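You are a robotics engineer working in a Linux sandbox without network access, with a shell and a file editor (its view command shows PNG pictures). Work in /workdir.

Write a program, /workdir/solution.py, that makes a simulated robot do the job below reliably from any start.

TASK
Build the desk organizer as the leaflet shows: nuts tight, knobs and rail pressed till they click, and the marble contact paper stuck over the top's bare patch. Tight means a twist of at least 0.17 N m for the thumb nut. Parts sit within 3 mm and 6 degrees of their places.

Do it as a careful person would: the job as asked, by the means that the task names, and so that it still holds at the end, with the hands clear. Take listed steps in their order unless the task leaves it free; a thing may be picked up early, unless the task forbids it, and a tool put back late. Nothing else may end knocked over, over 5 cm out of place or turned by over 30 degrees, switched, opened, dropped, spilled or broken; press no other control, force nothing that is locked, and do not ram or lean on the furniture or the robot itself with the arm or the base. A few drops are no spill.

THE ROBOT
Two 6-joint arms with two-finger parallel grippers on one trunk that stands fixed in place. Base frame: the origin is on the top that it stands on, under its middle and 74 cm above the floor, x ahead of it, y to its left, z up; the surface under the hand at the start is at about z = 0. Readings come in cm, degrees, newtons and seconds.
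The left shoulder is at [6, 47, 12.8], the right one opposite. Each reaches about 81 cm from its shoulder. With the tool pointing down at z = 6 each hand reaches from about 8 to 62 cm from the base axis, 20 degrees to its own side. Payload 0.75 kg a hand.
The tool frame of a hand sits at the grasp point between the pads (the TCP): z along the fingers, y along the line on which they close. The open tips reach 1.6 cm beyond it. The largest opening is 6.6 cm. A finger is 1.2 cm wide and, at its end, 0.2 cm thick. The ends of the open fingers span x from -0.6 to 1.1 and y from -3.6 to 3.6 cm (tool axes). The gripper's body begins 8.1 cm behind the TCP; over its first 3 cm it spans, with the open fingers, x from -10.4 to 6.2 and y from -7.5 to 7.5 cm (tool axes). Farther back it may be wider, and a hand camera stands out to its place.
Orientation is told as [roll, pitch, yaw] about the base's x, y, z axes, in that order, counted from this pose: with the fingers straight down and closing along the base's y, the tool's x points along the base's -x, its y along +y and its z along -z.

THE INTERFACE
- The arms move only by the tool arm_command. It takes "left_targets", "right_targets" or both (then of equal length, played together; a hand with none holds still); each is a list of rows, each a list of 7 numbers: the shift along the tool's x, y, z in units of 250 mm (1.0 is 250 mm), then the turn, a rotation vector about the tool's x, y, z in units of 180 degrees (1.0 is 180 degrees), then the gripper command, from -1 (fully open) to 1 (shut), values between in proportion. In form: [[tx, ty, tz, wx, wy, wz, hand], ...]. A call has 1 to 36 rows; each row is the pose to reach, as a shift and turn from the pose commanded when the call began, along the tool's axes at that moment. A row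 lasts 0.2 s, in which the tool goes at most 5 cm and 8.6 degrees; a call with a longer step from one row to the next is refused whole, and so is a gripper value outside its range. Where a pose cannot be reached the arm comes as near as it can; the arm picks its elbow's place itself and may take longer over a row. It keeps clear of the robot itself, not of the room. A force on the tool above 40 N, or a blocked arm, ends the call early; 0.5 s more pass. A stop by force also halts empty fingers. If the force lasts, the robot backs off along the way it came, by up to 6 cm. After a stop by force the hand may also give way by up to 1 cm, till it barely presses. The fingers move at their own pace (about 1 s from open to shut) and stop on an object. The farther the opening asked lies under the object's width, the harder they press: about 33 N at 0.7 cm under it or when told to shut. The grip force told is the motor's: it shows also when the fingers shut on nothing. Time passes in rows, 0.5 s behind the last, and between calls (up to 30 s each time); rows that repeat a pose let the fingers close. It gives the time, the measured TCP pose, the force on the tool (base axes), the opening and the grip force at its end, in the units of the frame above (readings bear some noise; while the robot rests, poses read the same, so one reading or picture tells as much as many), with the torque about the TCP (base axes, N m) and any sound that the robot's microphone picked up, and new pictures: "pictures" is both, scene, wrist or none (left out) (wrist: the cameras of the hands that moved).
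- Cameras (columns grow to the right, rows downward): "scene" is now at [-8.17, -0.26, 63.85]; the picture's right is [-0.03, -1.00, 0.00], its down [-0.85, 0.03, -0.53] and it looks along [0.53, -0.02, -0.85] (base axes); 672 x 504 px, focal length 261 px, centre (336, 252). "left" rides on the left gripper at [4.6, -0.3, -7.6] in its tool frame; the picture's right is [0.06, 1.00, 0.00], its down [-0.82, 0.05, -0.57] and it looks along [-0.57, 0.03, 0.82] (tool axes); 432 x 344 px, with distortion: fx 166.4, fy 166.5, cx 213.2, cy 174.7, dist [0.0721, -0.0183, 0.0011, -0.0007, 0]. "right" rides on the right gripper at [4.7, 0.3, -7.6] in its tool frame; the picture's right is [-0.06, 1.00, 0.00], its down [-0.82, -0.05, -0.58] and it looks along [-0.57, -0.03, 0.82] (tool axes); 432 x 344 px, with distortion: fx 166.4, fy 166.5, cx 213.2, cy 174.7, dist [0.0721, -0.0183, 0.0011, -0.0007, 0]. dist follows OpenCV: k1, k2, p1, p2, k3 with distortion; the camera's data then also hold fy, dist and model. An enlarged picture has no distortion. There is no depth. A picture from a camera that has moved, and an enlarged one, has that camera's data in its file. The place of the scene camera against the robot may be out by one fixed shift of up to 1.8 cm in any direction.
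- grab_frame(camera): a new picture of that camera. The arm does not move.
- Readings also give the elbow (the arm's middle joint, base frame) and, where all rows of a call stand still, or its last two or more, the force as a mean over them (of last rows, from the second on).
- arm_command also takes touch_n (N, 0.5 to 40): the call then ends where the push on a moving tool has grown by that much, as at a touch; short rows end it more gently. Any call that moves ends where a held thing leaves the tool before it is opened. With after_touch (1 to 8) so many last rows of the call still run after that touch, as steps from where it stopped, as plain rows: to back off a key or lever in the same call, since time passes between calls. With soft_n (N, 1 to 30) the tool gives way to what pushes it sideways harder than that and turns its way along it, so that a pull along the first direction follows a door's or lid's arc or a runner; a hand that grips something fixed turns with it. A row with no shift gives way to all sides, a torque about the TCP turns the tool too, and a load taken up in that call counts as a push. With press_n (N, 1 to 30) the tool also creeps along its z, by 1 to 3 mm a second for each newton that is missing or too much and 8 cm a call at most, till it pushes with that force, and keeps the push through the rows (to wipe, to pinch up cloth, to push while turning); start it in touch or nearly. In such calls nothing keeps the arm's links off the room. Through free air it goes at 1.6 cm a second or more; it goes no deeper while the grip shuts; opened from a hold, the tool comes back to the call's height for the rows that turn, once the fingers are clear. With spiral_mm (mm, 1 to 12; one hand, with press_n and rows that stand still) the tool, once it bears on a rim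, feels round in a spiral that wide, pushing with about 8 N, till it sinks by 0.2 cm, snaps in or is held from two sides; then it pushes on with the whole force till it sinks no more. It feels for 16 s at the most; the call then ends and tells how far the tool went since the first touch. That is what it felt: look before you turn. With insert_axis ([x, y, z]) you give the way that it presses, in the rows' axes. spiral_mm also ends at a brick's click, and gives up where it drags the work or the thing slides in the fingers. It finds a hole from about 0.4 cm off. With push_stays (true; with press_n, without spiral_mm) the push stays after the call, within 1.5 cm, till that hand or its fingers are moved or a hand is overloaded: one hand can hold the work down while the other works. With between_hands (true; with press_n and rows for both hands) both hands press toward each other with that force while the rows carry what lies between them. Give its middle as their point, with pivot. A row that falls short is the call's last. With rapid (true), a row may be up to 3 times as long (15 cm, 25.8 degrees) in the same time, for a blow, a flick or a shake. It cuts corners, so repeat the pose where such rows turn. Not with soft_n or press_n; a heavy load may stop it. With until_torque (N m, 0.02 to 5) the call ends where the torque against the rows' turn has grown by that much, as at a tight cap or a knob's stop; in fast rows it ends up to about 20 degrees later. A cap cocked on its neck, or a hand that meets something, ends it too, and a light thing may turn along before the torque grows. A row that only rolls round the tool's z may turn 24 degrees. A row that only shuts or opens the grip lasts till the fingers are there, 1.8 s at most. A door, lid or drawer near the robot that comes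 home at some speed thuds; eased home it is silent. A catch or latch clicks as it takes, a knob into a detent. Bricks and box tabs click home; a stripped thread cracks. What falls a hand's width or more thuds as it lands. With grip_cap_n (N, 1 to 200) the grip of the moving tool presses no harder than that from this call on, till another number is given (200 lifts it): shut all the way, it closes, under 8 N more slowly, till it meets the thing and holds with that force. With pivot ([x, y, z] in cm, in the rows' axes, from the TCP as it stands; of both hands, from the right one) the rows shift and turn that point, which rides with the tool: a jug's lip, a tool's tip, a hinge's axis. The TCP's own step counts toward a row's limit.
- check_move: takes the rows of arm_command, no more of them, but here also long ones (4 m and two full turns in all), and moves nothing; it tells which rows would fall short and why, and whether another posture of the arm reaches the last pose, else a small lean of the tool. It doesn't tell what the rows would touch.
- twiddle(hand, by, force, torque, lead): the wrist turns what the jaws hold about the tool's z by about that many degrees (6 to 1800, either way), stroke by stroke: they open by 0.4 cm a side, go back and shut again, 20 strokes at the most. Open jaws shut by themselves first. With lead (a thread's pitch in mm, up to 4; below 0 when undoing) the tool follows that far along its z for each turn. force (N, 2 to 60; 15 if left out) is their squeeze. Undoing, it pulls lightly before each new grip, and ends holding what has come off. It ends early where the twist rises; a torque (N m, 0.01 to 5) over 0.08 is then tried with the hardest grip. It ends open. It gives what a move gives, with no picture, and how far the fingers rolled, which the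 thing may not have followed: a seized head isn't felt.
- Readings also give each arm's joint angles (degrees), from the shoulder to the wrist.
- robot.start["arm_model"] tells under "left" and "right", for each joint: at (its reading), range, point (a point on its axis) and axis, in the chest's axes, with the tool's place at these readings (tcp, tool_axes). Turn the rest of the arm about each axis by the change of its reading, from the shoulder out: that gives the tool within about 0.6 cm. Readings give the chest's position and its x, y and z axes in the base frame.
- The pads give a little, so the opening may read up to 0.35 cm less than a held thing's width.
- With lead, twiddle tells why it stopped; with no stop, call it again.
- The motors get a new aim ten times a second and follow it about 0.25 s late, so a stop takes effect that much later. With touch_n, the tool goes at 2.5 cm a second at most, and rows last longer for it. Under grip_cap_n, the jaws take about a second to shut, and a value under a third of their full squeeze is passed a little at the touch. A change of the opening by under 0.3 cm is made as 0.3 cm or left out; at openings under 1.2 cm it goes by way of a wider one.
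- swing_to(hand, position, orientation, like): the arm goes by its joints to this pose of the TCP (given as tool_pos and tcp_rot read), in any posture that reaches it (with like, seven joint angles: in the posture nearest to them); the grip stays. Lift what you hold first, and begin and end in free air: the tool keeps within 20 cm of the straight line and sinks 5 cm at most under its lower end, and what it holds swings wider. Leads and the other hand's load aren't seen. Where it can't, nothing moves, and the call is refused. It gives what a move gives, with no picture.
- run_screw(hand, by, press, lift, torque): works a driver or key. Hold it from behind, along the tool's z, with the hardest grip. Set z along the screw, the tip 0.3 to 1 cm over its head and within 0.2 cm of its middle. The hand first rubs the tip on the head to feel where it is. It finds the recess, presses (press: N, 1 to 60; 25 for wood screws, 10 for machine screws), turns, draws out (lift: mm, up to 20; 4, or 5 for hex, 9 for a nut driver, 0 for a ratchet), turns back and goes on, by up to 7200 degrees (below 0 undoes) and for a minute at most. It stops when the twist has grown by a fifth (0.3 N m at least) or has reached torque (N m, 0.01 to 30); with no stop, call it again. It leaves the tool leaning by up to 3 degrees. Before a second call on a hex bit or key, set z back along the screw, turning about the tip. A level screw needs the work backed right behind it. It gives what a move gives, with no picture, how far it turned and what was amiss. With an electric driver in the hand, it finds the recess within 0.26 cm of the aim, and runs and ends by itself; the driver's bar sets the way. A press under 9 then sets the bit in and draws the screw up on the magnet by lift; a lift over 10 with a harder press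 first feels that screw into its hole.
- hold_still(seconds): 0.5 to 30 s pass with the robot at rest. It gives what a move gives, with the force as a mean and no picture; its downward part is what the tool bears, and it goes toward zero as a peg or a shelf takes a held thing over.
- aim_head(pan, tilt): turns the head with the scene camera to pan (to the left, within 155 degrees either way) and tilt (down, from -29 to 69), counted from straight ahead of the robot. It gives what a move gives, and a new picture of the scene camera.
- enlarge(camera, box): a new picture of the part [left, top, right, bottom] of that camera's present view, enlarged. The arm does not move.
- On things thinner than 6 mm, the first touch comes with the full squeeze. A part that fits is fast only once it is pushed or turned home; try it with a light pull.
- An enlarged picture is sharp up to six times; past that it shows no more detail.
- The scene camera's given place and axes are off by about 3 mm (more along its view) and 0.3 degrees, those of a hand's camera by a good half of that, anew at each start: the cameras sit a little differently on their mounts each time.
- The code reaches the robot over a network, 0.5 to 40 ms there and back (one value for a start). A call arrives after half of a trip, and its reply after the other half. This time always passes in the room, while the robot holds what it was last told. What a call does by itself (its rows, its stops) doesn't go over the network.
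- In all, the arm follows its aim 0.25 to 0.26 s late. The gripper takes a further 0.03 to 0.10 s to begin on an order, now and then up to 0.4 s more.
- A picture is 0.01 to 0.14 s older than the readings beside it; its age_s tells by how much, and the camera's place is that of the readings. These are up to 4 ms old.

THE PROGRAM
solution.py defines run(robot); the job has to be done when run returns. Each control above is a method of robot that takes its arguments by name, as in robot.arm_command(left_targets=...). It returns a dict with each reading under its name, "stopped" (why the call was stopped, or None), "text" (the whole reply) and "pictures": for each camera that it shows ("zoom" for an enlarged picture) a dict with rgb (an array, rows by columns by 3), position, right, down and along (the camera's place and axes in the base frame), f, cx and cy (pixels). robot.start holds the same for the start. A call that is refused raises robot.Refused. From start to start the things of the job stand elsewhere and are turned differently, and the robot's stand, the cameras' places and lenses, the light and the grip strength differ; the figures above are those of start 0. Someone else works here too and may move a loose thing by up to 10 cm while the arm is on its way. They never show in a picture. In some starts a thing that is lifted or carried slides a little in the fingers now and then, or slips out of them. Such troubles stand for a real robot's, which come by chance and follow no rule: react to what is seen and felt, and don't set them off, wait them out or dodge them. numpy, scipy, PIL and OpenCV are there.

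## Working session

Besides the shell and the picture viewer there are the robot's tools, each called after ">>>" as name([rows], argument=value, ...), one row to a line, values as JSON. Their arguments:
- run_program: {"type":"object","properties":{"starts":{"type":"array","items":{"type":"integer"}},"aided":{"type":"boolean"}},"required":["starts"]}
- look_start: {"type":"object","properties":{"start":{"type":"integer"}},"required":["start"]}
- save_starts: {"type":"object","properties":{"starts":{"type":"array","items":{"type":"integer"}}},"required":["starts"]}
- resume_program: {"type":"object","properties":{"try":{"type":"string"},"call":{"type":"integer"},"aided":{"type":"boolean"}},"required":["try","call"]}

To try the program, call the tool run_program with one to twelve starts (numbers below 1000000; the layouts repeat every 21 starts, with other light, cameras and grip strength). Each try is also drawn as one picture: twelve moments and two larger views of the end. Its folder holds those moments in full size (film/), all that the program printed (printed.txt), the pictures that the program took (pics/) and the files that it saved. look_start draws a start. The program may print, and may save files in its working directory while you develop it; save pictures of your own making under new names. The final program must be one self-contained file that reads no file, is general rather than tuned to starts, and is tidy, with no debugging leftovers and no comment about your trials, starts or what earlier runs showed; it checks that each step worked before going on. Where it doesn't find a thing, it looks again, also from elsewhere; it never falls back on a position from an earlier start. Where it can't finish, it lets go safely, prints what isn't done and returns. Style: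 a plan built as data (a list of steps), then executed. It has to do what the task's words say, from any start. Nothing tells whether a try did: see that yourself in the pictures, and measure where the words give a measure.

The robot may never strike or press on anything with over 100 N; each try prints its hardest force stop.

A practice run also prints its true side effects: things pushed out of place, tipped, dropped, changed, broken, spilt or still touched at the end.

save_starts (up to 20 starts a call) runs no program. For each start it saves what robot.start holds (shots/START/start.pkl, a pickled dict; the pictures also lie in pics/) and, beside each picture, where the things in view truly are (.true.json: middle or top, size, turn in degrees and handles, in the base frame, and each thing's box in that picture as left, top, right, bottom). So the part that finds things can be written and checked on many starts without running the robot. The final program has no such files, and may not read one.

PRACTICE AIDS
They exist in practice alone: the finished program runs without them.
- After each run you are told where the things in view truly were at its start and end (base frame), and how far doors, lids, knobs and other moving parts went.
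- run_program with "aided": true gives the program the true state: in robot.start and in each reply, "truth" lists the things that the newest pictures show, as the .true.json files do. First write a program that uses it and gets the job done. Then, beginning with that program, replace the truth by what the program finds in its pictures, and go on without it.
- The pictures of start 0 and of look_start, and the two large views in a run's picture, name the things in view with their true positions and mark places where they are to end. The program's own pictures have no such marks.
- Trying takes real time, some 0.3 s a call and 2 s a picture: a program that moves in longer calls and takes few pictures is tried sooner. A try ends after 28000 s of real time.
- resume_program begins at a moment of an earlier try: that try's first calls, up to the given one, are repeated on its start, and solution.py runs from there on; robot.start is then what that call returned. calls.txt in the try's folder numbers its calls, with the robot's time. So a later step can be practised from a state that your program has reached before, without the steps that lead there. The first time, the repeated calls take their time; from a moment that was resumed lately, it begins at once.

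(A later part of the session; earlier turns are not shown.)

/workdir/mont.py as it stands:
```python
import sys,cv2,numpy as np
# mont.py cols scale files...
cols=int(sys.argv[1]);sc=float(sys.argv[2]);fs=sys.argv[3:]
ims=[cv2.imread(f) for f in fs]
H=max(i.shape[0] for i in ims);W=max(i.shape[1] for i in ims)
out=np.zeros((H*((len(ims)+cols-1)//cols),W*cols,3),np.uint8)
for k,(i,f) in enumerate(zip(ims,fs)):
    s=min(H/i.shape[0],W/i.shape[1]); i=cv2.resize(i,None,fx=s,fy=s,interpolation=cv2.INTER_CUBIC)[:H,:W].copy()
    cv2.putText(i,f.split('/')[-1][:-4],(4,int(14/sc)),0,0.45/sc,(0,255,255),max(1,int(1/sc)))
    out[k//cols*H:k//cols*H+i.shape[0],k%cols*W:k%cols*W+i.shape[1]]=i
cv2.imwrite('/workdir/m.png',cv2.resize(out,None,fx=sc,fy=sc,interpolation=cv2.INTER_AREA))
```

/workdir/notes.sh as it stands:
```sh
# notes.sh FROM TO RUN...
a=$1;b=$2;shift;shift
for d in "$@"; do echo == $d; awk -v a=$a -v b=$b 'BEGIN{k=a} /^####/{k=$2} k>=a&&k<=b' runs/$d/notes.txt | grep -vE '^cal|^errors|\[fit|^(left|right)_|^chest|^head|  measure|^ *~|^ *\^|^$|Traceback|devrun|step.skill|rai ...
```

```bash
cd /workdir; ls -t runs/055_start34/pics/*.png | head -4; python3 - <<'E'
import glob,json,re
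fs=sorted(glob.glob('runs/055_start34/pics/*_zoom.png'),key=lambda f:int(re.findall(r'(\d+)_zoom',f)[0]))
print([f.split('/')[-1] for f in fs if 770<int(re.findall(r'(\d+)_zoom',f)[0])<880])
E
grep -n "enlarge" runs/055_start34/log.txt | awk '$1+0>770 && $1+0<880' | cut -c1-80 | head -40
```

```text
runs/055_start34/pics/000_left.png
runs/055_start34/pics/000_right.png
runs/055_start34/pics/000_scene.png
runs/055_start34/pics/003_scene.png
['820_zoom.png', '821_zoom.png', '822_zoom.png', '823_zoom.png', '825_zoom.png', '826_zoom.png', '833_zoom.png', '834_zoom.png', '843_zoom.png', '844_zoom.png', '854_zoom.png', '855_zoom.png', '861_zoom.png', '862_zoom.png', '864_zoom.png', '865_zoom.png', '867_zoom.png', '868_zoom.png', '870_zoom.png', '871_zoom.png', '873_zoom.png', '874_zoom.png', '876_zoom.png', '877_zoom.png', '879_zoom.png']
776:776 t924.9 enlarge {'camera': 'scene', 'box': [264, 230, 399, 331]}  
777:777 t924.9 enlarge {'camera': 'scene', 'box': [370, 163, 520, 275]}  
778:778 t924.9 enlarge {'camera': 'scene', 'box': [426, 262, 530, 340]}  
779:779 t924.9 enlarge {'camera': 'scene', 'box': [293, 194, 389, 266]}  
781:781 t929.2 enlarge {'camera': 'right', 'box': [119, 51, 292, 189]}  
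782:782 t929.2 enlarge {'camera': 'scene', 'box': [440, 206, 536, 278]}  
789:789 t938.7 enlarge {'camera': 'right', 'box': [90, 43, 323, 228]}  
790:790 t938.7 enlarge {'camera': 'scene', 'box': [392, 232, 488, 304]}  
799:799 t951.5 enlarge {'camera': 'right', 'box': [173, 46, 323, 166]}  
800:800 t951.5 enlarge {'camera': 'scene', 'box': [380, 202, 476, 274]}  
809:809 t974.3 enlarge {'camera': 'left', 'box': [126, 26, 291, 158]}  
810:810 t974.3 enlarge {'camera': 'scene', 'box': [259, 234, 355, 306]}  
816:816 t979.1 enlarge {'camera': 'left', 'box': [125, 27, 291, 158]}  
817:817 t979.1 enlarge {'camera': 'scene', 'box': [259, 234, 355, 306]}  
819:819 t980.5 enlarge {'camera': 'left', 'box': [126, 27, 291, 159]}  
820:820 t980.5 enlarge {'camera': 'scene', 'box': [259, 234, 355, 306]}  
822:822 t982.0 enlarge {'camera': 'left', 'box': [126, 28, 290, 159]}  
823:823 t982.0 enlarge {'camera': 'scene', 'box': [259, 234, 355, 306]}  
825:825 t983.4 enlarge {'camera': 'left', 'box': [126, 28, 290, 159]}  
826:826 t983.4 enlarge {'camera': 'scene', 'box': [259, 234, 355, 306]}  
828:828 t985.1 enlarge {'camera': 'left', 'box': [126, 28, 291, 159]}  
829:829 t985.1 enlarge {'camera': 'scene', 'box': [259, 234, 355, 306]}  
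831:831 t986.7 enlarge {'camera': 'left', 'box': [126, 28, 291, 159]}  
832:832 t986.7 enlarge {'camera': 'scene', 'box': [259, 234, 355, 306]}  
834:834 t988.2 enlarge {'camera': 'left', 'box': [126, 28, 291, 159]}  
835:835 t988.2 enlarge {'camera': 'scene', 'box': [259, 234, 355, 306]}  
843:843 t1001.4 enlarge {'camera': 'left', 'box': [114, 0, 432, 253]}  
844:844 t1001.4 enlarge {'camera': 'scene', 'box': [267, 232, 367, 307]}  
850:850 t1038.7 enlarge {'camera': 'left', 'box': [112, 0, 432, 255]}  
851:851 t1038.7 enlarge {'camera': 'scene', 'box': [268, 232, 368, 307]}  
853:853 t1042.3 enlarge {'camera': 'scene', 'box': [260, 236, 356, 308]}  
855:855 t1042.3 enlarge {'camera': 'scene', 'box': [264, 230, 399, 331]}  
856:856 t1042.3 enlarge {'camera': 'scene', 'box': [404, 242, 530, 337]}  
857:857 t1042.3 enlarge {'camera': 'scene', 'box': [345, 169, 449, 247]}  
858:858 t1042.3 enlarge {'camera': 'scene', 'box': [293, 194, 389, 266]}  
860:860 t1049.3 enlarge {'camera': 'right', 'box': [165, 50, 343, 192]}  
861:861 t1049.3 enlarge {'camera': 'scene', 'box': [286, 194, 382, 266]}  
862:862 t1049.3 enlarge {'camera': 'right', 'box': [127, 8, 381, 210]}  
863:863 t1049.3 enlarge {'camera': 'right', 'box': [217, 117, 331, 208]}  
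864:864 t1049.3 enlarge {'camera': 'scene', 'box': [262, 199, 358, 271]}  
```

```bash
cd /workdir; python3 mont.py 2 1 runs/055_start34/pics/{833,855}_zoom.png
```

```text
(no output)
```

View /workdir/m.png

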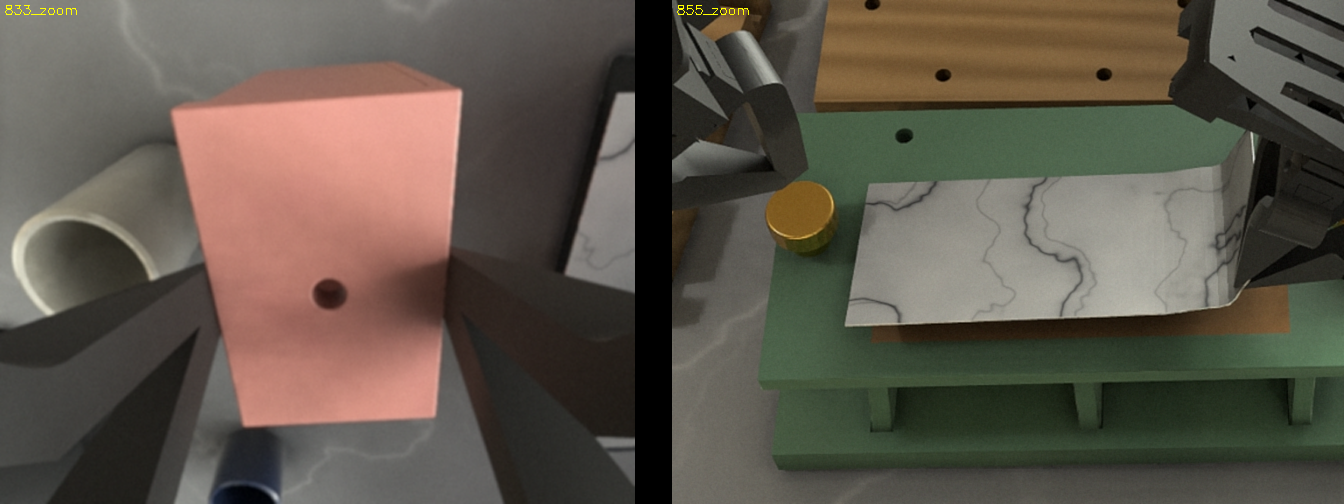

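```bash
cd /workdir; for d in runs/05[2-5]_*; do [ -f $d/notes.txt ] && echo -n "${d#runs/} " && (sh notes.sh 10 10 ${d#runs/} | grep -E 'TRUE paper|sits' | tail -3 | tr '\n' ' ' | sed 's/TRUE paper//g;s/sits paper/S/g;s/tilt/t/g;s/yaw/y/g'; echo); done | cut -c1-190
```

```text
052_start0   [-3.83 -.9 8.5] y 1 t 5 [7.4, 9.6]  S [.09 -.01 .1] .97   [-3.46 -.94 7.4] y 0 t 0 [7.4, 7.4] 
052_start1   [-3.69 -.99 8.5] y 1 t 4 [7.4, 9.6]  S [.17 -.02 .13] .97   [-3.42 -.92 7.4] y 0 t 0 [7.4, 7.4] 
052_start10 
052_start15   [-3.99 -.87 8.6] y 0 t 4 [7.4, 9.9]  S [.18 .03 .15] .97   [-3.49 -.86 7.4] y -1 t 0 [7.4, 7.4] 
052_start16 
052_start17   [-3.6 -.8 8.3] y 0 t 4 [7.4, 9.3]  S [.22 -.02 .26] .97   [-3.51 -.85 7.4] y 0 t 0 [7.4, 7.4] 
052_start18   [-3.7 -.89 8.5] y 0 t 4 [7.4, 9.6]  S [.13 .01 .25] .97   [-3.4 -.96 7.4] y 0 t 0 [7.4, 7.4] 
052_start2   [-3.99 -.87 8.6] y 0 t 4 [7.4, 9.9]  S [.15 .11 .07] .97   [-3.49 -.86 7.4] y -1 t 0 [7.4, 7.4] 
052_start3 
052_start4   [-3.93 -.99 8.6] y 0 t 4 [7.4, 9.8]  S [.05 -.01 1.04] .97   [-3.5 -1.11 7.4] y 0 t 0 [7.4, 7.4] 
052_start5   [-3.7 -.97 8.5] y 0 t 4 [7.4, 9.6]  S [.09 -.05 .9] .97   [-3.27 -1.09 7.4] y 0 t 0 [7.4, 7.4] 
052_start9   [-4. -.94 8.6] y 0 t 3 [7.4, 9.7]  S [.1 .01 .44] .97   [-3.36 -.96 7.4] y -1 t 0 [7.4, 7.4] 
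053_start10 
055_start16   [-3.93 -1. 8.6] y 0 t 3 [7.4, 9.8]  S [.06 .16 .43] .97   [-3.43 -1.06 7.4] y 0 t 0 [7.4, 7.4] 
055_start18   [-3.77 -.93 8.5] y 1 t 4 [7.4, 9.6]  S [.08 -.03 .34] .97   [-3.37 -1.02 7.4] y 0 t 0 [7.4, 7.4] 
055_start2   [-4. -.8 8.6] y 0 t 3 [7.4, 9.7]  S [.15 .11 .04] .97   [-3.4 -.9 7.4] y 0 t 0 [7.4, 7.5] 
055_start27   [-3.78 -.97 8.5] y 1 t 4 [7.4, 9.6]  S [.05 .09 .32] .97   [-3.28 -.96 7.4] y 0 t 0 [7.4, 7.5] 
055_start28   [-3.97 -.94 8.6] y 0 t 4 [7.4, 9.8]  S [.11 .09 .25] .97   [-3.47 -.92 7.4] y -1 t 0 [7.4, 7.4] 
055_start3   [-3.92 -.83 8.6] y 0 t 5 [7.4, 9.7]  S [.16 .21 .84] .97   [-3.62 -1.14 7.6] y 0 t 1 [7.4, 7.7] 
055_start31   [-4. -.9 8.6] y 0 t 4 [7.4, 9.9]  S [.14 .05 .06] .97   [-3.5 -1. 7.4] y 0 t 0 [7.4, 7.4] 
055_start33   [-3.87 -.94 8.6] y 0 t 4 [7.4, 9.8]  S [.15 .04 .11] .97   [-3.47 -1.02 7.4] y 0 t 0 [7.4, 7.4] 
055_start34   [-3.92 -.93 8.7] y 0 t 5 [7.4, 10.0]  S [.26 .19 .43] .97   [-3.41 -.74 7.5] y 0 t 0 [7.4, 7.6] 
055_start35   [-3.8 -.9 8.5] y 0 t 5 [7.4, 9.7]  S [.07 .1 .46] .97   [-3.4 -.9 7.4] y -1 t 0 [7.4, 7.5] 
055_start40 
055_start5   [-3.8 -.9 8.7] y 0 t 5 [7.4, 10.0]  S [.12 .03 .03] .97   [-3.5 -1. 7.4] y 0 t 0 [7.4, 7.4] 
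```

```bash
cd /workdir; sh notes.sh 12 17 055_start31 | grep -E 'TRUE|####|sits|Trouble' | cut -c1-120; sh notes.sh 5 6 055_start40 | cut -c1-150 | head -40
```

```text
#### 12 slide the left drawer in call 788 t 1031.0 real 2117 cpu 117
 sits drawer [.2 4.54 .4] .97
 sits drawer [.07 .19 .32] .94
 TRUE drawer [-7.3 -.5 4.] yaw 0 tilt 90 [1.6, 6.3]
 TRUE drawer [34.2 32.7 4.9] yaw 89 tilt 0 [.0, 9.7]
#### 13 slide the right drawer in call 868 t 1167.2 real 2325 cpu 141
 sits drawer [.15 4.46 .31] .98
 sits drawer [.09 .18 .34] .95
 TRUE drawer [-7.3 -.5 4.] yaw 0 tilt 90 [1.6, 6.3]
 TRUE drawer [.6 -.5 4.] yaw 0 tilt 90 [1.6, 6.3]
#### 14 press the left knob in call 936 t 1272.0 real 2480 cpu 152
 sits knob [.14 .05 1.99] .91
 TRUE knob [7.2 10.5 1.3] yaw 150 tilt 0 [.0, 2.6]
 TRUE knob [-7.4 -5.8 4.] yaw 179 tilt 90 [2.7, 5.2]
#### 15 press the right knob in call 986 t 1344.5 real 2617 cpu 162
d_arm.Trouble: the knob is not where it was
 TRUE knob [11.7 10.4 .8] yaw 110 tilt 76 [-.7, 2.3]
 TRUE knob [-7.4 -5.8 4.] yaw 179 tilt 90 [2.7, 5.2]
 sits knob [.12 .1 2.61] .91
 TRUE knob [.5 -5.8 4.] yaw -1 tilt 90 [2.7, 5.2]
 TRUE knob [-7.4 -5.8 4.] yaw 179 tilt 90 [2.7, 5.2]
#### 16 set the tall cup in call 1105 t 1497.3 real 2850 cpu 192
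 sits tall cup [.14 -.08 .17] .98
 TRUE tall cup [12.4 2.9 5.5] yaw -72 tilt 0 [1.0, 10.0]
#### 17 set the short cup in call 1138 t 1537.3 real 2909 cpu 195
 sits short cup [.02 -.12 1.27] .97
 TRUE short cup [12.5 -3. 3.3] yaw 90 tilt 0 [1.0, 5.5]
== 055_start40
#### 5 fit the back panel call 219 t 268.8 real 573 cpu 64
leg back True left 1.29 .0 [31.39 14.45 103.64 .82 64.29 -61.27] [50.96 32.97 73.04 -.19 76.1 139.48] []
 gripped back .28 [-.01 .04 -. -.27 -.03 -.09]
 arm.play(path, np.interp(rooms, [1.5, 4.5], [8, 24]), rest)
 reply = self.send(aims[first:first + 36], **options)
d_arm.Trouble: injected slip
 TRUE back [-30.18 4.07 2.6] yaw 1 tilt 90 [2.4, 2.8]
gone {'back'}
 tried back .9 [37.64 30.5 2.] [('back', .98), ('back', .98)]
 job = Fitting(desk, kind, desk.base, seat)
 self.part, self.stop = fetch(desk, kind, site)
d_arm.Trouble: no back is in sight and within reach
 TRUE back [-30.18 4.07 2.6] yaw 1 tilt 90 [2.4, 2.8]
 job = Fitting(desk, kind, desk.base, seat)
 self.part, self.stop = fetch(desk, kind, site)
d_arm.Trouble: no back is in sight and within reach
 TRUE back [-30.18 4.07 2.6] yaw 1 tilt 90 [2.4, 2.8]
gone {'back'}
 tried back .9 [37.64 30.5 2.] [('back', .98), ('back', .98)]
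 job = Fitting(desk, kind, desk.base, seat)
 self.part, self.stop = fetch(desk, kind, site)
d_arm.Trouble: no back is in sight and within reach
 TRUE back [-30.18 4.07 2.6] yaw 1 tilt 90 [2.4, 2.8]
 job = Fitting(desk, kind, desk.base, seat)
 self.part, self.stop = fetch(desk, kind, site)
d_arm.Trouble: no back is in sight and within reach
 TRUE back [-30.18 4.07 2.6] yaw 1 tilt 90 [2.4, 2.8]
gone {'back'}
 tried back .9 [37.64 30.5 2.] [('back', .98), ('back', .98)]
 job = Fitting(desk, kind, desk.base, seat)
 self.part, self.stop = fetch(desk, kind, site)
d_arm.Trouble: no back is in sight and within reach
 TRUE back [-30.18 4.07 2.6] yaw 1 tilt 90 [2.4, 2.8]
 job = Fitting(desk, kind, desk.base, seat)
 self.part, self.stop = fetch(desk, kind, site)
d_arm.Trouble: no back is in sight and within reach
 TRUE back [-30.18 4.07 2.6] yaw 1 tilt 90 [2.4, 2.8]
 TRUE back [-30.18 4.07 2.6] yaw 1 tilt 90 [2.4, 2.8]
```

```bash
cd /workdir; for d in runs/05[2-5]_*; do [ -f $d/notes.txt ] && echo -n "${d#runs/} " && ( (sh notes.sh 5 5 ${d#runs/} | grep -E 'TRUE back' | tail -1;  sh notes.sh 13 13 ${d#runs/} | grep -E 'TRUE dra|sits' | tail -3; sh notes.sh 15 15 ${d#runs/} | grep -E 'TRUE knob' | tail -2) | tr '\n' ' ' | sed 's/TRUE [a-z]*//g;s/sits drawer/S/g;s/tilt/t/g;s/yaw [-0-9]*//g;s/\[[0-9., ]*,[0-9., ]*\]//g'; echo); done | cut -c1-190; ls runs/055_start31/pics/*true* | tail -2; ls runs/055_start31
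```

```text
052_start0   [-3.36 4.84 3.8]  t 2   S [.15 .16 .44] .94   [.73 -.39 4.]  t 90    [-7.54 -.49 4.]  t 90    [.78 -5.55 4.]  t 90    [-7.49 -5.66 4.]  t 90  
052_start1   [-3.42 4.76 3.8]  t 2   S [.13 .17 .37] .93   [.47 -.39 4.]  t 90    [-7.56 -.49 4.]  t 90    [.56 -5.63 4.]  t 90    [-7.47 -5.73 4.]  t 90  
052_start10   [-3.42 4.86 3.8]  t 0  
052_start15   [-3.4 4.9 3.8]  t 0   S [.04 .03 .57] .92   [-7.4 -.13 4.]  t 90    [.71 -.29 4.]  t 90    [-7.4 -5.53 4.]  t 90    [.7 -5.59 4.]  t 90  
052_start16 
052_start17   [-3.37 4.84 3.8]  t 2   S [.11 .18 .25] .93   [-7.44 -.57 4.]  t 90    [.66 -.46 4.]  t 90    [.8 -5.75 4.]  t 90    [-7.35 -5.72 4.]  t 90  
052_start18   [-3.42 4.87 3.8]  t 0    [42.06 15.02 4.9]  t 0    [-7.37 -.35 4.]  t 90    [42.06 15.02 4.9]  t 0  
052_start2   [-3.39 4.94 3.8]  t 0  
052_start3   [-28.55 -20.92 .2]  t 90  
052_start4   [-3.48 4.89 3.8]  t 0   S [. -.03 .14] .88   [.58 -.24 4.]  t 90    [-7.49 -.38 4.]  t 90    [.68 -5.62 4.]  t 90    [-7.48 -5.56 4.]  t 90  
052_start5   [-3.48 4.75 3.8]  t 4   S [.08 .19 .73] .91   [-7.55 -.47 4.]  t 90    [.66 -.46 4.]  t 90  
052_start9   [-3.34 4.73 3.8]  t 4   S [.11 .2 .55] .93   [-7.46 -.47 4.]  t 90    [.52 -.37 4.]  t 90    [.58 -5.66 4.]  t 90    [-7.49 -5.79 4.]  t 90  
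053_start10 
055_start16   [-3.38 4.86 3.8]  t 0  
055_start18   [-3.39 4.94 3.8]  t 0  
055_start2   [-3.48 4.64 3.8]  t 5   S [.15 .2 .29] .95   [.7 -.5 4.]  t 90    [-7.2 -.5 4.]  t 90    [-7.4 -5.7 4.]  t 90    [.8 -5.6 4.]  t 90  
055_start27   [-3.48 4.84 3.8]  t 2  
055_start28   [-3.46 4.93 3.8]  t 0   S [.11 -.09 1.14] .94   [.71 -.18 4.]  t 90    [-7.3 -.05 4.]  t 90    [-37.86 18.39 1.3]  t 180    [-7.31 -5.56 4.]  t 90  
055_start3   [-3.34 4.98 3.8]  t 0   S [.06 -.14 .38] .94   [.6 -.11 4.]  t 90    [-7.3 -.17 4.]  t 90    [.8 -5.61 4.]  t 90    [-7.2 -5.58 4.]  t 90  
055_start31   [-3.42 4.76 3.8]  t 5   S [.09 .18 .34] .95   [-7.3 -.5 4.]  t 90    [.6 -.5 4.]  t 90    [.5 -5.8 4.]  t 90    [-7.4 -5.8 4.]  t 90  
055_start33   [-3.48 4.84 3.8]  t 0   S [.12 -.06 .39] .93   [.71 -.28 4.]  t 90    [-7.5 -.26 4.]  t 90    [.8 -5.68 4.]  t 90    [-7.41 -5.66 4.]  t 90  
055_start34   [-3.3 4.9 3.8]  t 0  
055_start35   [-3.32 4.86 3.8]  t 0   S [.03 -.1 .49] .94   [-7.5 -.2 4.]  t 90    [.6 -.1 4.]  t 90    [.5 -5.6 4.]  t 90    [-7.5 -5.5 4.]  t 90  
055_start40   [-30.18 4.07 2.6]  t 90  
055_start5   [-3.38 4.64 3.8]  t 5   S [.07 .22 .55] .95   [-7.5 -.5 4.]  t 90    [.6 -.5 4.]  t 90    [.7 -5.5 4.]  t 90    [-7.4 -5.6 4.]  t 90  
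calls.txt
end.pkl
film
film.png
fits
log.txt
notes.txt
pics
printed.txt
rec
s0.pkl
s1.pkl
s10.pkl
s11.pkl
s12.pkl
s13.pkl
s14.pkl
s15.pkl
s16.pkl
s17.pkl
s2.pkl
s3.pkl
s4.pkl
s5.pkl
s6.pkl
s7.pkl
s8.pkl
s9.pkl
snap
solution.pyls: cannot access 'runs/055_start31/pics/*true*': No such file or directory
```

```bash
cd /workdir; for d in runs/05[2-5]_*; do [ -f $d/notes.txt ] && echo -n "${d#runs/} " && ( (sh notes.sh 5 5 ${d#runs/} | grep -E ' seen' | tail -1; sh notes.sh 5 5 ${d#runs/} | grep -E ' way' | tail -1; sh notes.sh 5 5 ${d#runs/} | grep -E 'sits|TRUE back' | tail -2) | tr '\n' ' ' | sed 's/TRUE [a-z]*//g;s/sits back/S/g;s/tilt/t/g;s/yaw [-0-9]*//g;s/\[[0-9., ]*,[0-9., ]*\]//g'; echo); done | cut -c1-190; cat src/d_arm.py | sed -n 1,290p
```

```text
052_start0  seen [.2 .02 -.01 .43 .05 .29]  way (.1, 0, -1.1, 0, 2.0) [.2 .14 -.96]  S [.19 -.21 3.4] .98   [-3.36 4.84 3.8]  t 2  
052_start1  seen [.03 .04 .04 -.02 -.17 -.2]  way (.1, 0, -1.1, 0, 2.0) [.14 . -.9]  S [.27 -.17 3.32] .98   [-3.42 4.76 3.8]  t 2  
052_start10  seen [.23 .03 -.04 .23 .11 .17]  way (.1, 0, -1.1, 0, 2.0) [.11 .15 -1.01]  S [.11 -.16 4.72] .98   [-3.42 4.86 3.8]  t 0  
052_start15  seen [-.04 .01 .16 -.21 .16 .09]  way (.1, 0, -1.1, 0, 2.0) [.11 .09 -.82]  S [.05 -.16 2.83] .98   [-3.4 4.9 3.8]  t 0  
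052_start16 
052_start17  seen [.53 . .01 .32 -.25 .]  way (.1, 0, -1.1, 0, 2.0) [.36 .04 -.85]  S [.25 -.13 3.09] .98   [-3.37 4.84 3.8]  t 2  
052_start18  seen [.2 .04 -.01 .48 -.14 .13]  way (.1, 0, -1.1, 0, 2.0) [.21 .15 -.91]  S [.11 -.16 3.27] .98   [-3.42 4.87 3.8]  t 0  
052_start2  seen [.12 -.1 .02 -.08 .5 .13]  way (.1, 0, -1.1, 0, 2.0) [.28 .11 -.93]  S [.1 -.13 2.8] .98   [-3.39 4.94 3.8]  t 0  
052_start3  seen [.48 .07 .33 .71 -2.4 -.01]  way (.1, 0, -1.1, 0, 2.0) [.32 .04 -.73]   [-28.55 -20.92 .2]  t 90    [-28.55 -20.92 .2]  t 90  
052_start4  seen [.38 . -.01 -.08 -.02 -.28]  way (.1, 0, -1.1, 0, 2.0) [.23 .15 -.8]  S [.03 -.11 1.39] .98   [-3.48 4.89 3.8]  t 0  
052_start5  seen [.05 .01 .06 -.14 -.02 -.19]  way (.1, 0, -1.1, 0, 2.0) [.15 .02 -.95]  S [.42 -.08 1.94] .98   [-3.48 4.75 3.8]  t 4  
052_start9  seen [-.02 -.04 .04 .16 -.12 -.08]  way (.1, 0, -1.1, 0, 2.0) [.04 -.05 -.88]  S [.4 -.14 2.38] .97   [-3.34 4.73 3.8]  t 4  
053_start10 
055_start16  seen [.28 .04 -.03 .49 .02 -.13]  way [.26 .02 -.96]  S [.08 -.09 .64] .98   [-3.38 4.86 3.8]  t 0  
055_start18  seen [-.18 -.04 -.04 -.43 -.01 -.01]  way [.14 .21 -1.01]  S [.14 -.11 3.62] .98   [-3.39 4.94 3.8]  t 0  
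055_start2  seen [.59 -.14 -.02 .22 .42 -.22]  way [.29 .12 -.99]  sits2 back [.34 .01 2.34] .99   [-3.48 4.64 3.8]  t 5  
055_start27  seen [.35 -.1 .11 .94 -.57 -.12]  way [.2 -.05 -.99]  S [.21 -.15 2.29] .98   [-3.48 4.84 3.8]  t 2  
055_start28  seen [.21 .02 -.04 .62 .14 .25]  way [.39 .21 -.92]  S [.11 -.14 3.22] .97   [-3.46 4.93 3.8]  t 0  
055_start3  seen [.19 -.1 .11 -.05 -.91 -.07]  way [-.27 -.03 -.65]  S [.09 -.15 2.92] .98   [-3.34 4.98 3.8]  t 0  
055_start31  seen [.3 .05 -.03 .36 .11 .16]  way [.22 .16 -.9]  S [.44 -.17 2.84] .98   [-3.42 4.76 3.8]  t 5  
055_start33  seen [.12 -.04 .02 -.56 .51 .17]  way [.16 .11 -.92]  S [.17 -.09 4.33] .98   [-3.48 4.84 3.8]  t 0  
055_start34  seen [.03 -.08 -.01 -.1 .39 .33]  way [-.24 -. -.83]  sits2 back [.05 .05 1.89] .92   [-3.3 4.9 3.8]  t 0  
055_start35  seen [.06 .14 .07 .19 .75 -.12]  way [-.15 .08 -.66]  S [.09 -.16 3.09] .98   [-3.32 4.86 3.8]  t 0  
055_start40   [-30.18 4.07 2.6]  t 90    [-30.18 4.07 2.6]  t 90  
055_start5  seen [.06 -.09 .06 .46 .73 .11]  way [.3 .02 -.87]  sits2 back [.38 -.05 1.21] .98   [-3.38 4.64 3.8]  t 5  
from c_parts import *


# ----------------------------------------------------------------------------
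# One arm: its calibration, its bulk, and moves that make up for sag and friction.
# ----------------------------------------------------------------------------

OPEN = 6.6
PAD = np.array([0.3, 0.0, 0.8])
TIP = np.array([0.35, 0.0, 1.6])
CORNERS = np.array(list(itertools.product((-1, 1), repeat=3)), float)
# A finger in sections: z, x from, x to, and its inner and outer face counted from the pad.
FINGER = np.array([[1.6, -0.2, 0.85, 0.0, 0.25], [0.6, -0.6, 1.1, 0.0, 0.6], [-1.5, -1.3, 1.5, 0.2, 1.5],
                   [-4.5, -2.6, 2.5, 0.4, 2.6], [-6.5, -3.4, 2.9, 0.4, 2.9], [-8.1, -2.6, 2.4, 0.4, 2.9]])
# The rest of the hand, as boxes from corner to corner: slide, camera, camera mount and wrist.
HAND_BOXES = np.array([[[-2.8, -7.5, -11.3], [3.0, 7.5, -8.1]], [[3.0, -1.4, -9.8], [6.2, 1.4, -7.2]],
                       [[-10.9, -2.6, -14.5], [-2.8, 2.6, -9.6]], [[-3.0, -2.8, -23.0], [2.8, 2.8, -11.3]]])


class Trouble(Exception):
    """A step did not go as meant."""


class OutOfReach(Trouble):
    """An arm cannot go on in its posture."""


def finger_points(opening, side, levels=FINGER[:, 0]):
    low, high, inner, outer = (np.interp(-levels, -FINGER[:, 0], FINGER[:, k]) for k in range(1, 5))
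    return np.concatenate([np.column_stack([x, side * (opening / 2 + y), levels])
                           for x in (low, (low + high) / 2, high) for y in (inner, outer)])


HAND_POINTS = np.concatenate([grid_points(low, high, 1.9) for low, high in HAND_BOXES])


@functools.lru_cache(maxsize=None)
def hand_points(opening):
    """Points all over the hand, and the room that each of them needs."""
    levels = np.array([1.6, 1.1, 0.6, 0.0, -0.7, -1.5, -2.4, -3.4, -4.5, -5.5, -6.5])
    fingers = np.concatenate([finger_points(opening, side, levels) for side in (-1, 1)])
    return np.concatenate([fingers, HAND_POINTS]), np.append(0.025 * (1.6 - fingers[:, 2]), [0.8] * len(HAND_POINTS))


def hand_boxes(tool, opening):
    reach = opening / 2 + 2.5
    corners = [*HAND_BOXES, [[-2.6, -reach, -8.1], [2.5, reach, -1.5]], [[-1, 1.3 - reach, -1.5], [1.3, reach - 1.3, 1.6]]]
    return [(tool @ pose(np.mean(c, axis=0)), np.ptp(c, axis=0) / 2) for c in corners]


def beam(a, b, half_width):
    """The box around a link from a to b."""
    return frame((a + b) / 2, b - a, cross(EZ, b - a) + 1e-6), np.array([half_width, half_width, norm(b - a) / 2])


def tolerance(axis, across, along, angle):
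    """Weights for errors in a pose: one for so many cm across or along an axis, or for so many degrees."""
    weights = np.diag([1 / across] * 3 + [1 / angle] * 3)
    weights[:3, :3] += np.outer(axis, axis) * (1 / along - 1 / across)
    return weights


class Arm:
    # Unknowns of the calibration: joint offsets, shift and tilt of the arm's foot, pose of its camera.
    SPREAD = np.array([1.2, 0.6, 0.5, 3.5, 2.5, 2.5, 0.25, 0.25, 0.25, 0.1, 0.1, 0.17, 0.17, 0.25, 0.17, 0.17, 0.17])
    # Degrees by which each joint trails its command: through friction, and per newton metre of weight.
    BAND = np.array([0.2, 0.55, 0.3, 0.08, 0.06, 0.27])
    GIVE = np.array([0.7, 0.23, 0.23, 1.0, 0.64, 1.4])
    REST = np.array([-20.0, -25.0, 92.0, 0.0, 110.0, 0.0])

    def __init__(self, robot, name):
        self.robot, self.name = robot, name
        start = robot.start
        self.kin = Kinematics(start["arm_model"][name], np.array(start["chest position"]))
        self.errors = np.zeros(len(self.SPREAD))
        self.held = self.hold = self.partner = None
        # Poses that lead out of the work in hand, and postures in which it has failed.
        self.exit, self.shunned = [], []
        self.heard = ""
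        self.read(start)
        self.mount = inv(self.kin.forward(self.q)) @ camera_pose(start["pictures"][name])
        self.opening = OPEN
        self.forget_aim()

    # -- where it is --

    def read(self, reply):
        axes = Rotation.from_euler("xyz", reply[self.name + "_tcp_rot"], degrees=True).as_matrix()
        self.q = np.array(reply[self.name + "_joint angles"], float)[Kinematics.JOINTS]
        finer = self.kin.nearest(pose(reply[self.name + "_tool_pos"], axes) @ TOOL_DOWN, self.q)
        if finer is not None and np.abs(finer - self.q).max() < 3:
            self.q = finer
        self.width = reply[self.name + "_grip_width"]
        self.heard += " ".join(line for line in reply["text"].splitlines() if line.startswith("heard"))
        self.tool = self.tool_at(self.q)
        if self.held:
            self.held.pose = self.tool @ self.held.grasp

    def foot(self, errors):
        return twist(np.append(errors[6:11], 0))

    def tool_at(self, q, errors=None):
        errors = self.errors if errors is None else errors
        return self.foot(errors) @ self.kin.forward(q + errors[:6])

    def camera_in_hand(self, errors=None):
        return self.mount @ twist((self.errors if errors is None else errors)[11:])

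    def postures(self, T, margin=5.0):
        found = [q - self.errors[:6] for q in self.kin.postures(inv(self.foot(self.errors)) @ T, margin)]
        return [q for q in found if q[2] > 22 and self.kin.slack(q) > margin / 2]

    def solve(self, T, near, within=100):
        """The joint angles for a pose close to the posture near, or None."""
        found = [q for q in self.postures(T, 1.0) if np.abs(q - near).max() < within]
        return min(found, key=lambda q: norm(q - near), default=None)

    def follow(self, poses, q):
        """Joint angles along straight lines through the poses, or None where they cannot be reached."""
        path, last = [], self.tool_at(q)
        for T in poses:
            distance, angle = gap(last, T)
            count = int(max(distance / 2.5, angle / 8)) + 1
            for k in range(count):
                q = self.solve(blend(last, T, (k + 1) / count), q)
                if q is None:
                    return None
                path.append(q)
            last = T
        return path

    def links(self, q):
        _, points, _ = self.kin.chain(q + self.errors[:6])
        return [beam(points[1], points[2], 4.5), beam(points[2], points[3], 3.6)]

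    def body(self, q, local):
        """These points of the hand and twelve along the forearm, in a posture; and a few along the middle of both."""
        tool, joints, _ = self.kin.chain(q + self.errors[:6])
        tool = self.foot(self.errors) @ tool
        forearm = np.linspace(joints[2], apply(tool, [0, 0, -20]), 12)
        return np.vstack([apply(tool, local), forearm]), np.vstack([forearm, apply(tool, [[0, 0, -11], [0, 0, -3]])])

    def boxes(self, q=None):
        """The boxes that the arm fills now, or in a posture."""
        q = self.q if q is None else q
        return hand_boxes(self.tool_at(q), self.width) + self.links(q)

    # -- moving --

    def sag(self, q):
        tool, points, axes = self.kin.chain(q)
        centres = np.array([(points[1] + 2 * points[2]) / 3, 0.4 * points[2] + 0.6 * points[3],
                            points[3] + 9 * tool[:3, 2]])
        weights = np.array([5.43, 5.0, 5.15]) * (np.arange(6)[:, None] <= [1, 2, 4])
        levers = (weights[..., None] * (centres - points[:, None])).sum(axis=1) / 100
        return -self.GIVE * (axes[:, 0] * levers[:, 1] - axes[:, 1] * levers[:, 0])

    def forget_aim(self):
        """After a call that chose its own way, the last command is taken to be where the arm rests."""
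        self.goal, self.side, self.bias = self.q.copy(), np.zeros(6), np.zeros(6)
        self.aim = self.kin.forward(self.q - self.sag(self.q))
        self.aim_known = False

    def send(self, aims, **options):
        """One call with these commanded poses as its rows."""
        grip = float(np.clip(1 - 2 * self.opening / OPEN, -1, 1))
        rows = [(twist_of(inv(self.aim) @ T) / [25, 25, 25, 180, 180, 180]).tolist() + [grip] for T in aims]
        reply = self.robot.arm_command(**{self.name + "_targets": rows}, **options)
        self.aim = aims[-1]
        if "hand out of reach" in reply["text"]:
            reply["stopped"] = reply["stopped"] or "it fell short"
        for arm in (self, self.partner):
            arm.read(reply)
        if reply["stopped"] or "press_n" in options:
            self.forget_aim()
        if "now the measured one" in (reply["stopped"] or ""):
            self.aim = self.kin.forward(self.q)
        return reply

    def play(self, path, speed=22.0, rest=0, exact=False, **options):
        """Runs through a list of joint angles at speed cm/s at most."""
        aims, place = [], self.kin.forward(self.goal)
        path, lengths = np.array([self.goal, *path]), [0.0]
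        for before, q, pace in zip(path, path[1:], np.resize(speed, len(path))):
            last, place = place, self.kin.forward(q)
            distance, angle = gap(last, place)
            lengths.append(lengths[-1] + max(distance / (0.2 * pace), angle / 7.5, np.abs(q - before).max() / 10, 1e-6))
            lengths[-1] = np.ceil(lengths[-1]) if exact else lengths[-1]
        for length in np.linspace(0, lengths[-1], int(np.ceil(lengths[-1])) + 1)[1:]:
            q = np.array([np.interp(length, lengths, column) for column in path.T])
            self.side = np.clip(self.side + (q - self.goal) / 0.03, -1, 1)
            self.bias *= np.exp(-np.abs(q - self.goal).max() / 30)
            self.goal = q
            last, aim = aims[-1] if aims else self.aim, self.kin.forward(q - self.sag(q) + self.BAND * self.side + self.bias)
            distance, angle = gap(last, aim)
            count = int(max(distance / 4.9, angle / 8.5)) + 1
            aims += [blend(last, aim, (k + 1) / count) for k in range(count)]
        aims += aims[-1:] * rest
        for first in range(0, len(aims), 36):
            reply = self.send(aims[first:first + 36], **options)
            if reply["stopped"] and not options:
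                raise (OutOfReach if "short" in reply["stopped"] else Trouble)(f"the {self.name} arm was stopped: {reply['stopped']}")
            if reply["stopped"]:
                break
        return reply

    def swing(self, q):
        aim = self.kin.forward(q - self.sag(q))
        angles = Rotation.from_matrix((aim @ TOOL_DOWN)[:3, :3]).as_euler("xyz", degrees=True)
        self.read(self.robot.swing_to(hand=self.name, position=aim[:3, 3].tolist(), orientation=angles.tolist(),
                                      like=np.insert(q, 2, 0).tolist()))
        self.forget_aim()
        self.goal, self.aim, self.aim_known = q.copy(), aim, True

    def move(self, *poses, speed=10.0, **options):
        """Goes in straight lines through the poses."""
        path = self.follow(poses, self.goal)
        if path is None:
            raise OutOfReach(f"the {self.name} arm does not reach that far")
        return self.play(path, speed, exact=True, **options)

    def levers(self, point):
        """Shift of a point of the tool, and turn of the tool, for a degree at each joint."""
        jacobian = self.kin.jacobian(self.q + self.errors[:6])
        jacobian[:3] += np.radians(np.cross(jacobian[3:].T, self.tool[:3, :3] @ point)).T
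        return jacobian

    def surest_step(self, change, point, weights):
        """The joint step for a small change of pose that leaves the least to the joints' friction."""
        choices, levers, wanted = [], weights @ self.levers(point), weights @ change
        for moved in itertools.product((0, 1), (0, 1), (0, 1), (1,), (1,), (0, 1)):
            effect = levers * moved
            step = np.linalg.solve(effect.T @ effect + 0.3 * np.eye(6), effect.T @ wanted)
            doubt = (0.03 + 0.3 * self.BAND * (step * self.side < 0)) * norm(effect, axis=0)
            choices.append((norm(wanted - effect @ step) ** 2 + doubt @ doubt, step))
        return min(choices, key=lambda choice: choice[0])[1]

    def take_stock(self):
        """Learns from where the joints have come to rest how far they trail their commands."""
        if np.greater(gap(self.tool_at(self.goal), self.tool), (1.5, 5)).any():
            raise Trouble(f"something is in the way of the {self.name} arm")
        self.bias = np.clip(self.bias + self.goal - self.q, -1.5, 1.5)
        self.goal = self.q.copy()

    def settle(self, T, point, weights, tries=4):
        """Nudges the arm till a point of the tool is where the pose T puts it."""
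        for _ in range(tries):
            miss = np.concatenate([apply(T, point) - apply(self.tool, point), rotvec_of(T @ inv(self.tool))])
            self.take_stock()
            if np.abs(weights @ miss).max() < 1:
                return
            self.play([self.q + self.surest_step(miss, point, weights)], rest=1)

    def nudge(self, point, changes, weights):
        """Shifts a point of the tool and turns the tool by a few small amounts, all counted from the present goal."""
        steps = [self.surest_step(np.resize(np.append(change, [0] * 3), 6), point, weights) for change in changes]
        self.play([self.goal + step for step in steps], speed=2, exact=True)

    def back_off(self, distance):
        """Draws the hand back along its fingers, as straight as the arm can."""
        path = self.follow([self.tool @ shift(z=-distance)], self.goal)
        change = np.append(-distance * self.tool[:3, 2], np.zeros(3))
        self.play(path or [self.q + self.surest_step(change, TIP, tolerance(EZ, 0.2, 0.2, 3))], 6)

    def push(self, point, force, rows=4):
        """Winds up the joints so that a point of the tool pushes with this force; the next move ends it."""
        wind = self.GIVE * (force @ self.levers(point)[:3]) / np.radians(100)
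        onward = self.surest_step(np.append(force, np.zeros(3)) / 3, point, tolerance(EZ, 0.03, 0.03, 0.5))
        aim = self.kin.forward(self.q - self.sag(self.q) + self.bias + wind + self.BAND * np.clip(onward, -1, 1))
        self.goal = self.q.copy()
        return self.send([blend(self.aim, aim, (k + 1) / rows) for k in range(rows)])

    @property
    def rolled(self):
        return self.kin.sense * self.q[5]

    def roll(self, angle, step=22.0, **options):
        """Turns the hand about its own axis."""
        count = int(abs(angle) / step) + 1
        self.goal[5] += self.kin.sense * angle
        self.side[5] = np.sign(self.kin.sense * angle)
        return self.send([self.aim @ turn(EZ, angle * (k + 1) / count) for k in range(count)], **options)

    def grip(self, opening, **options):
        self.opening = opening
        self.send([self.aim] * 2, **options)
        return self.width
```

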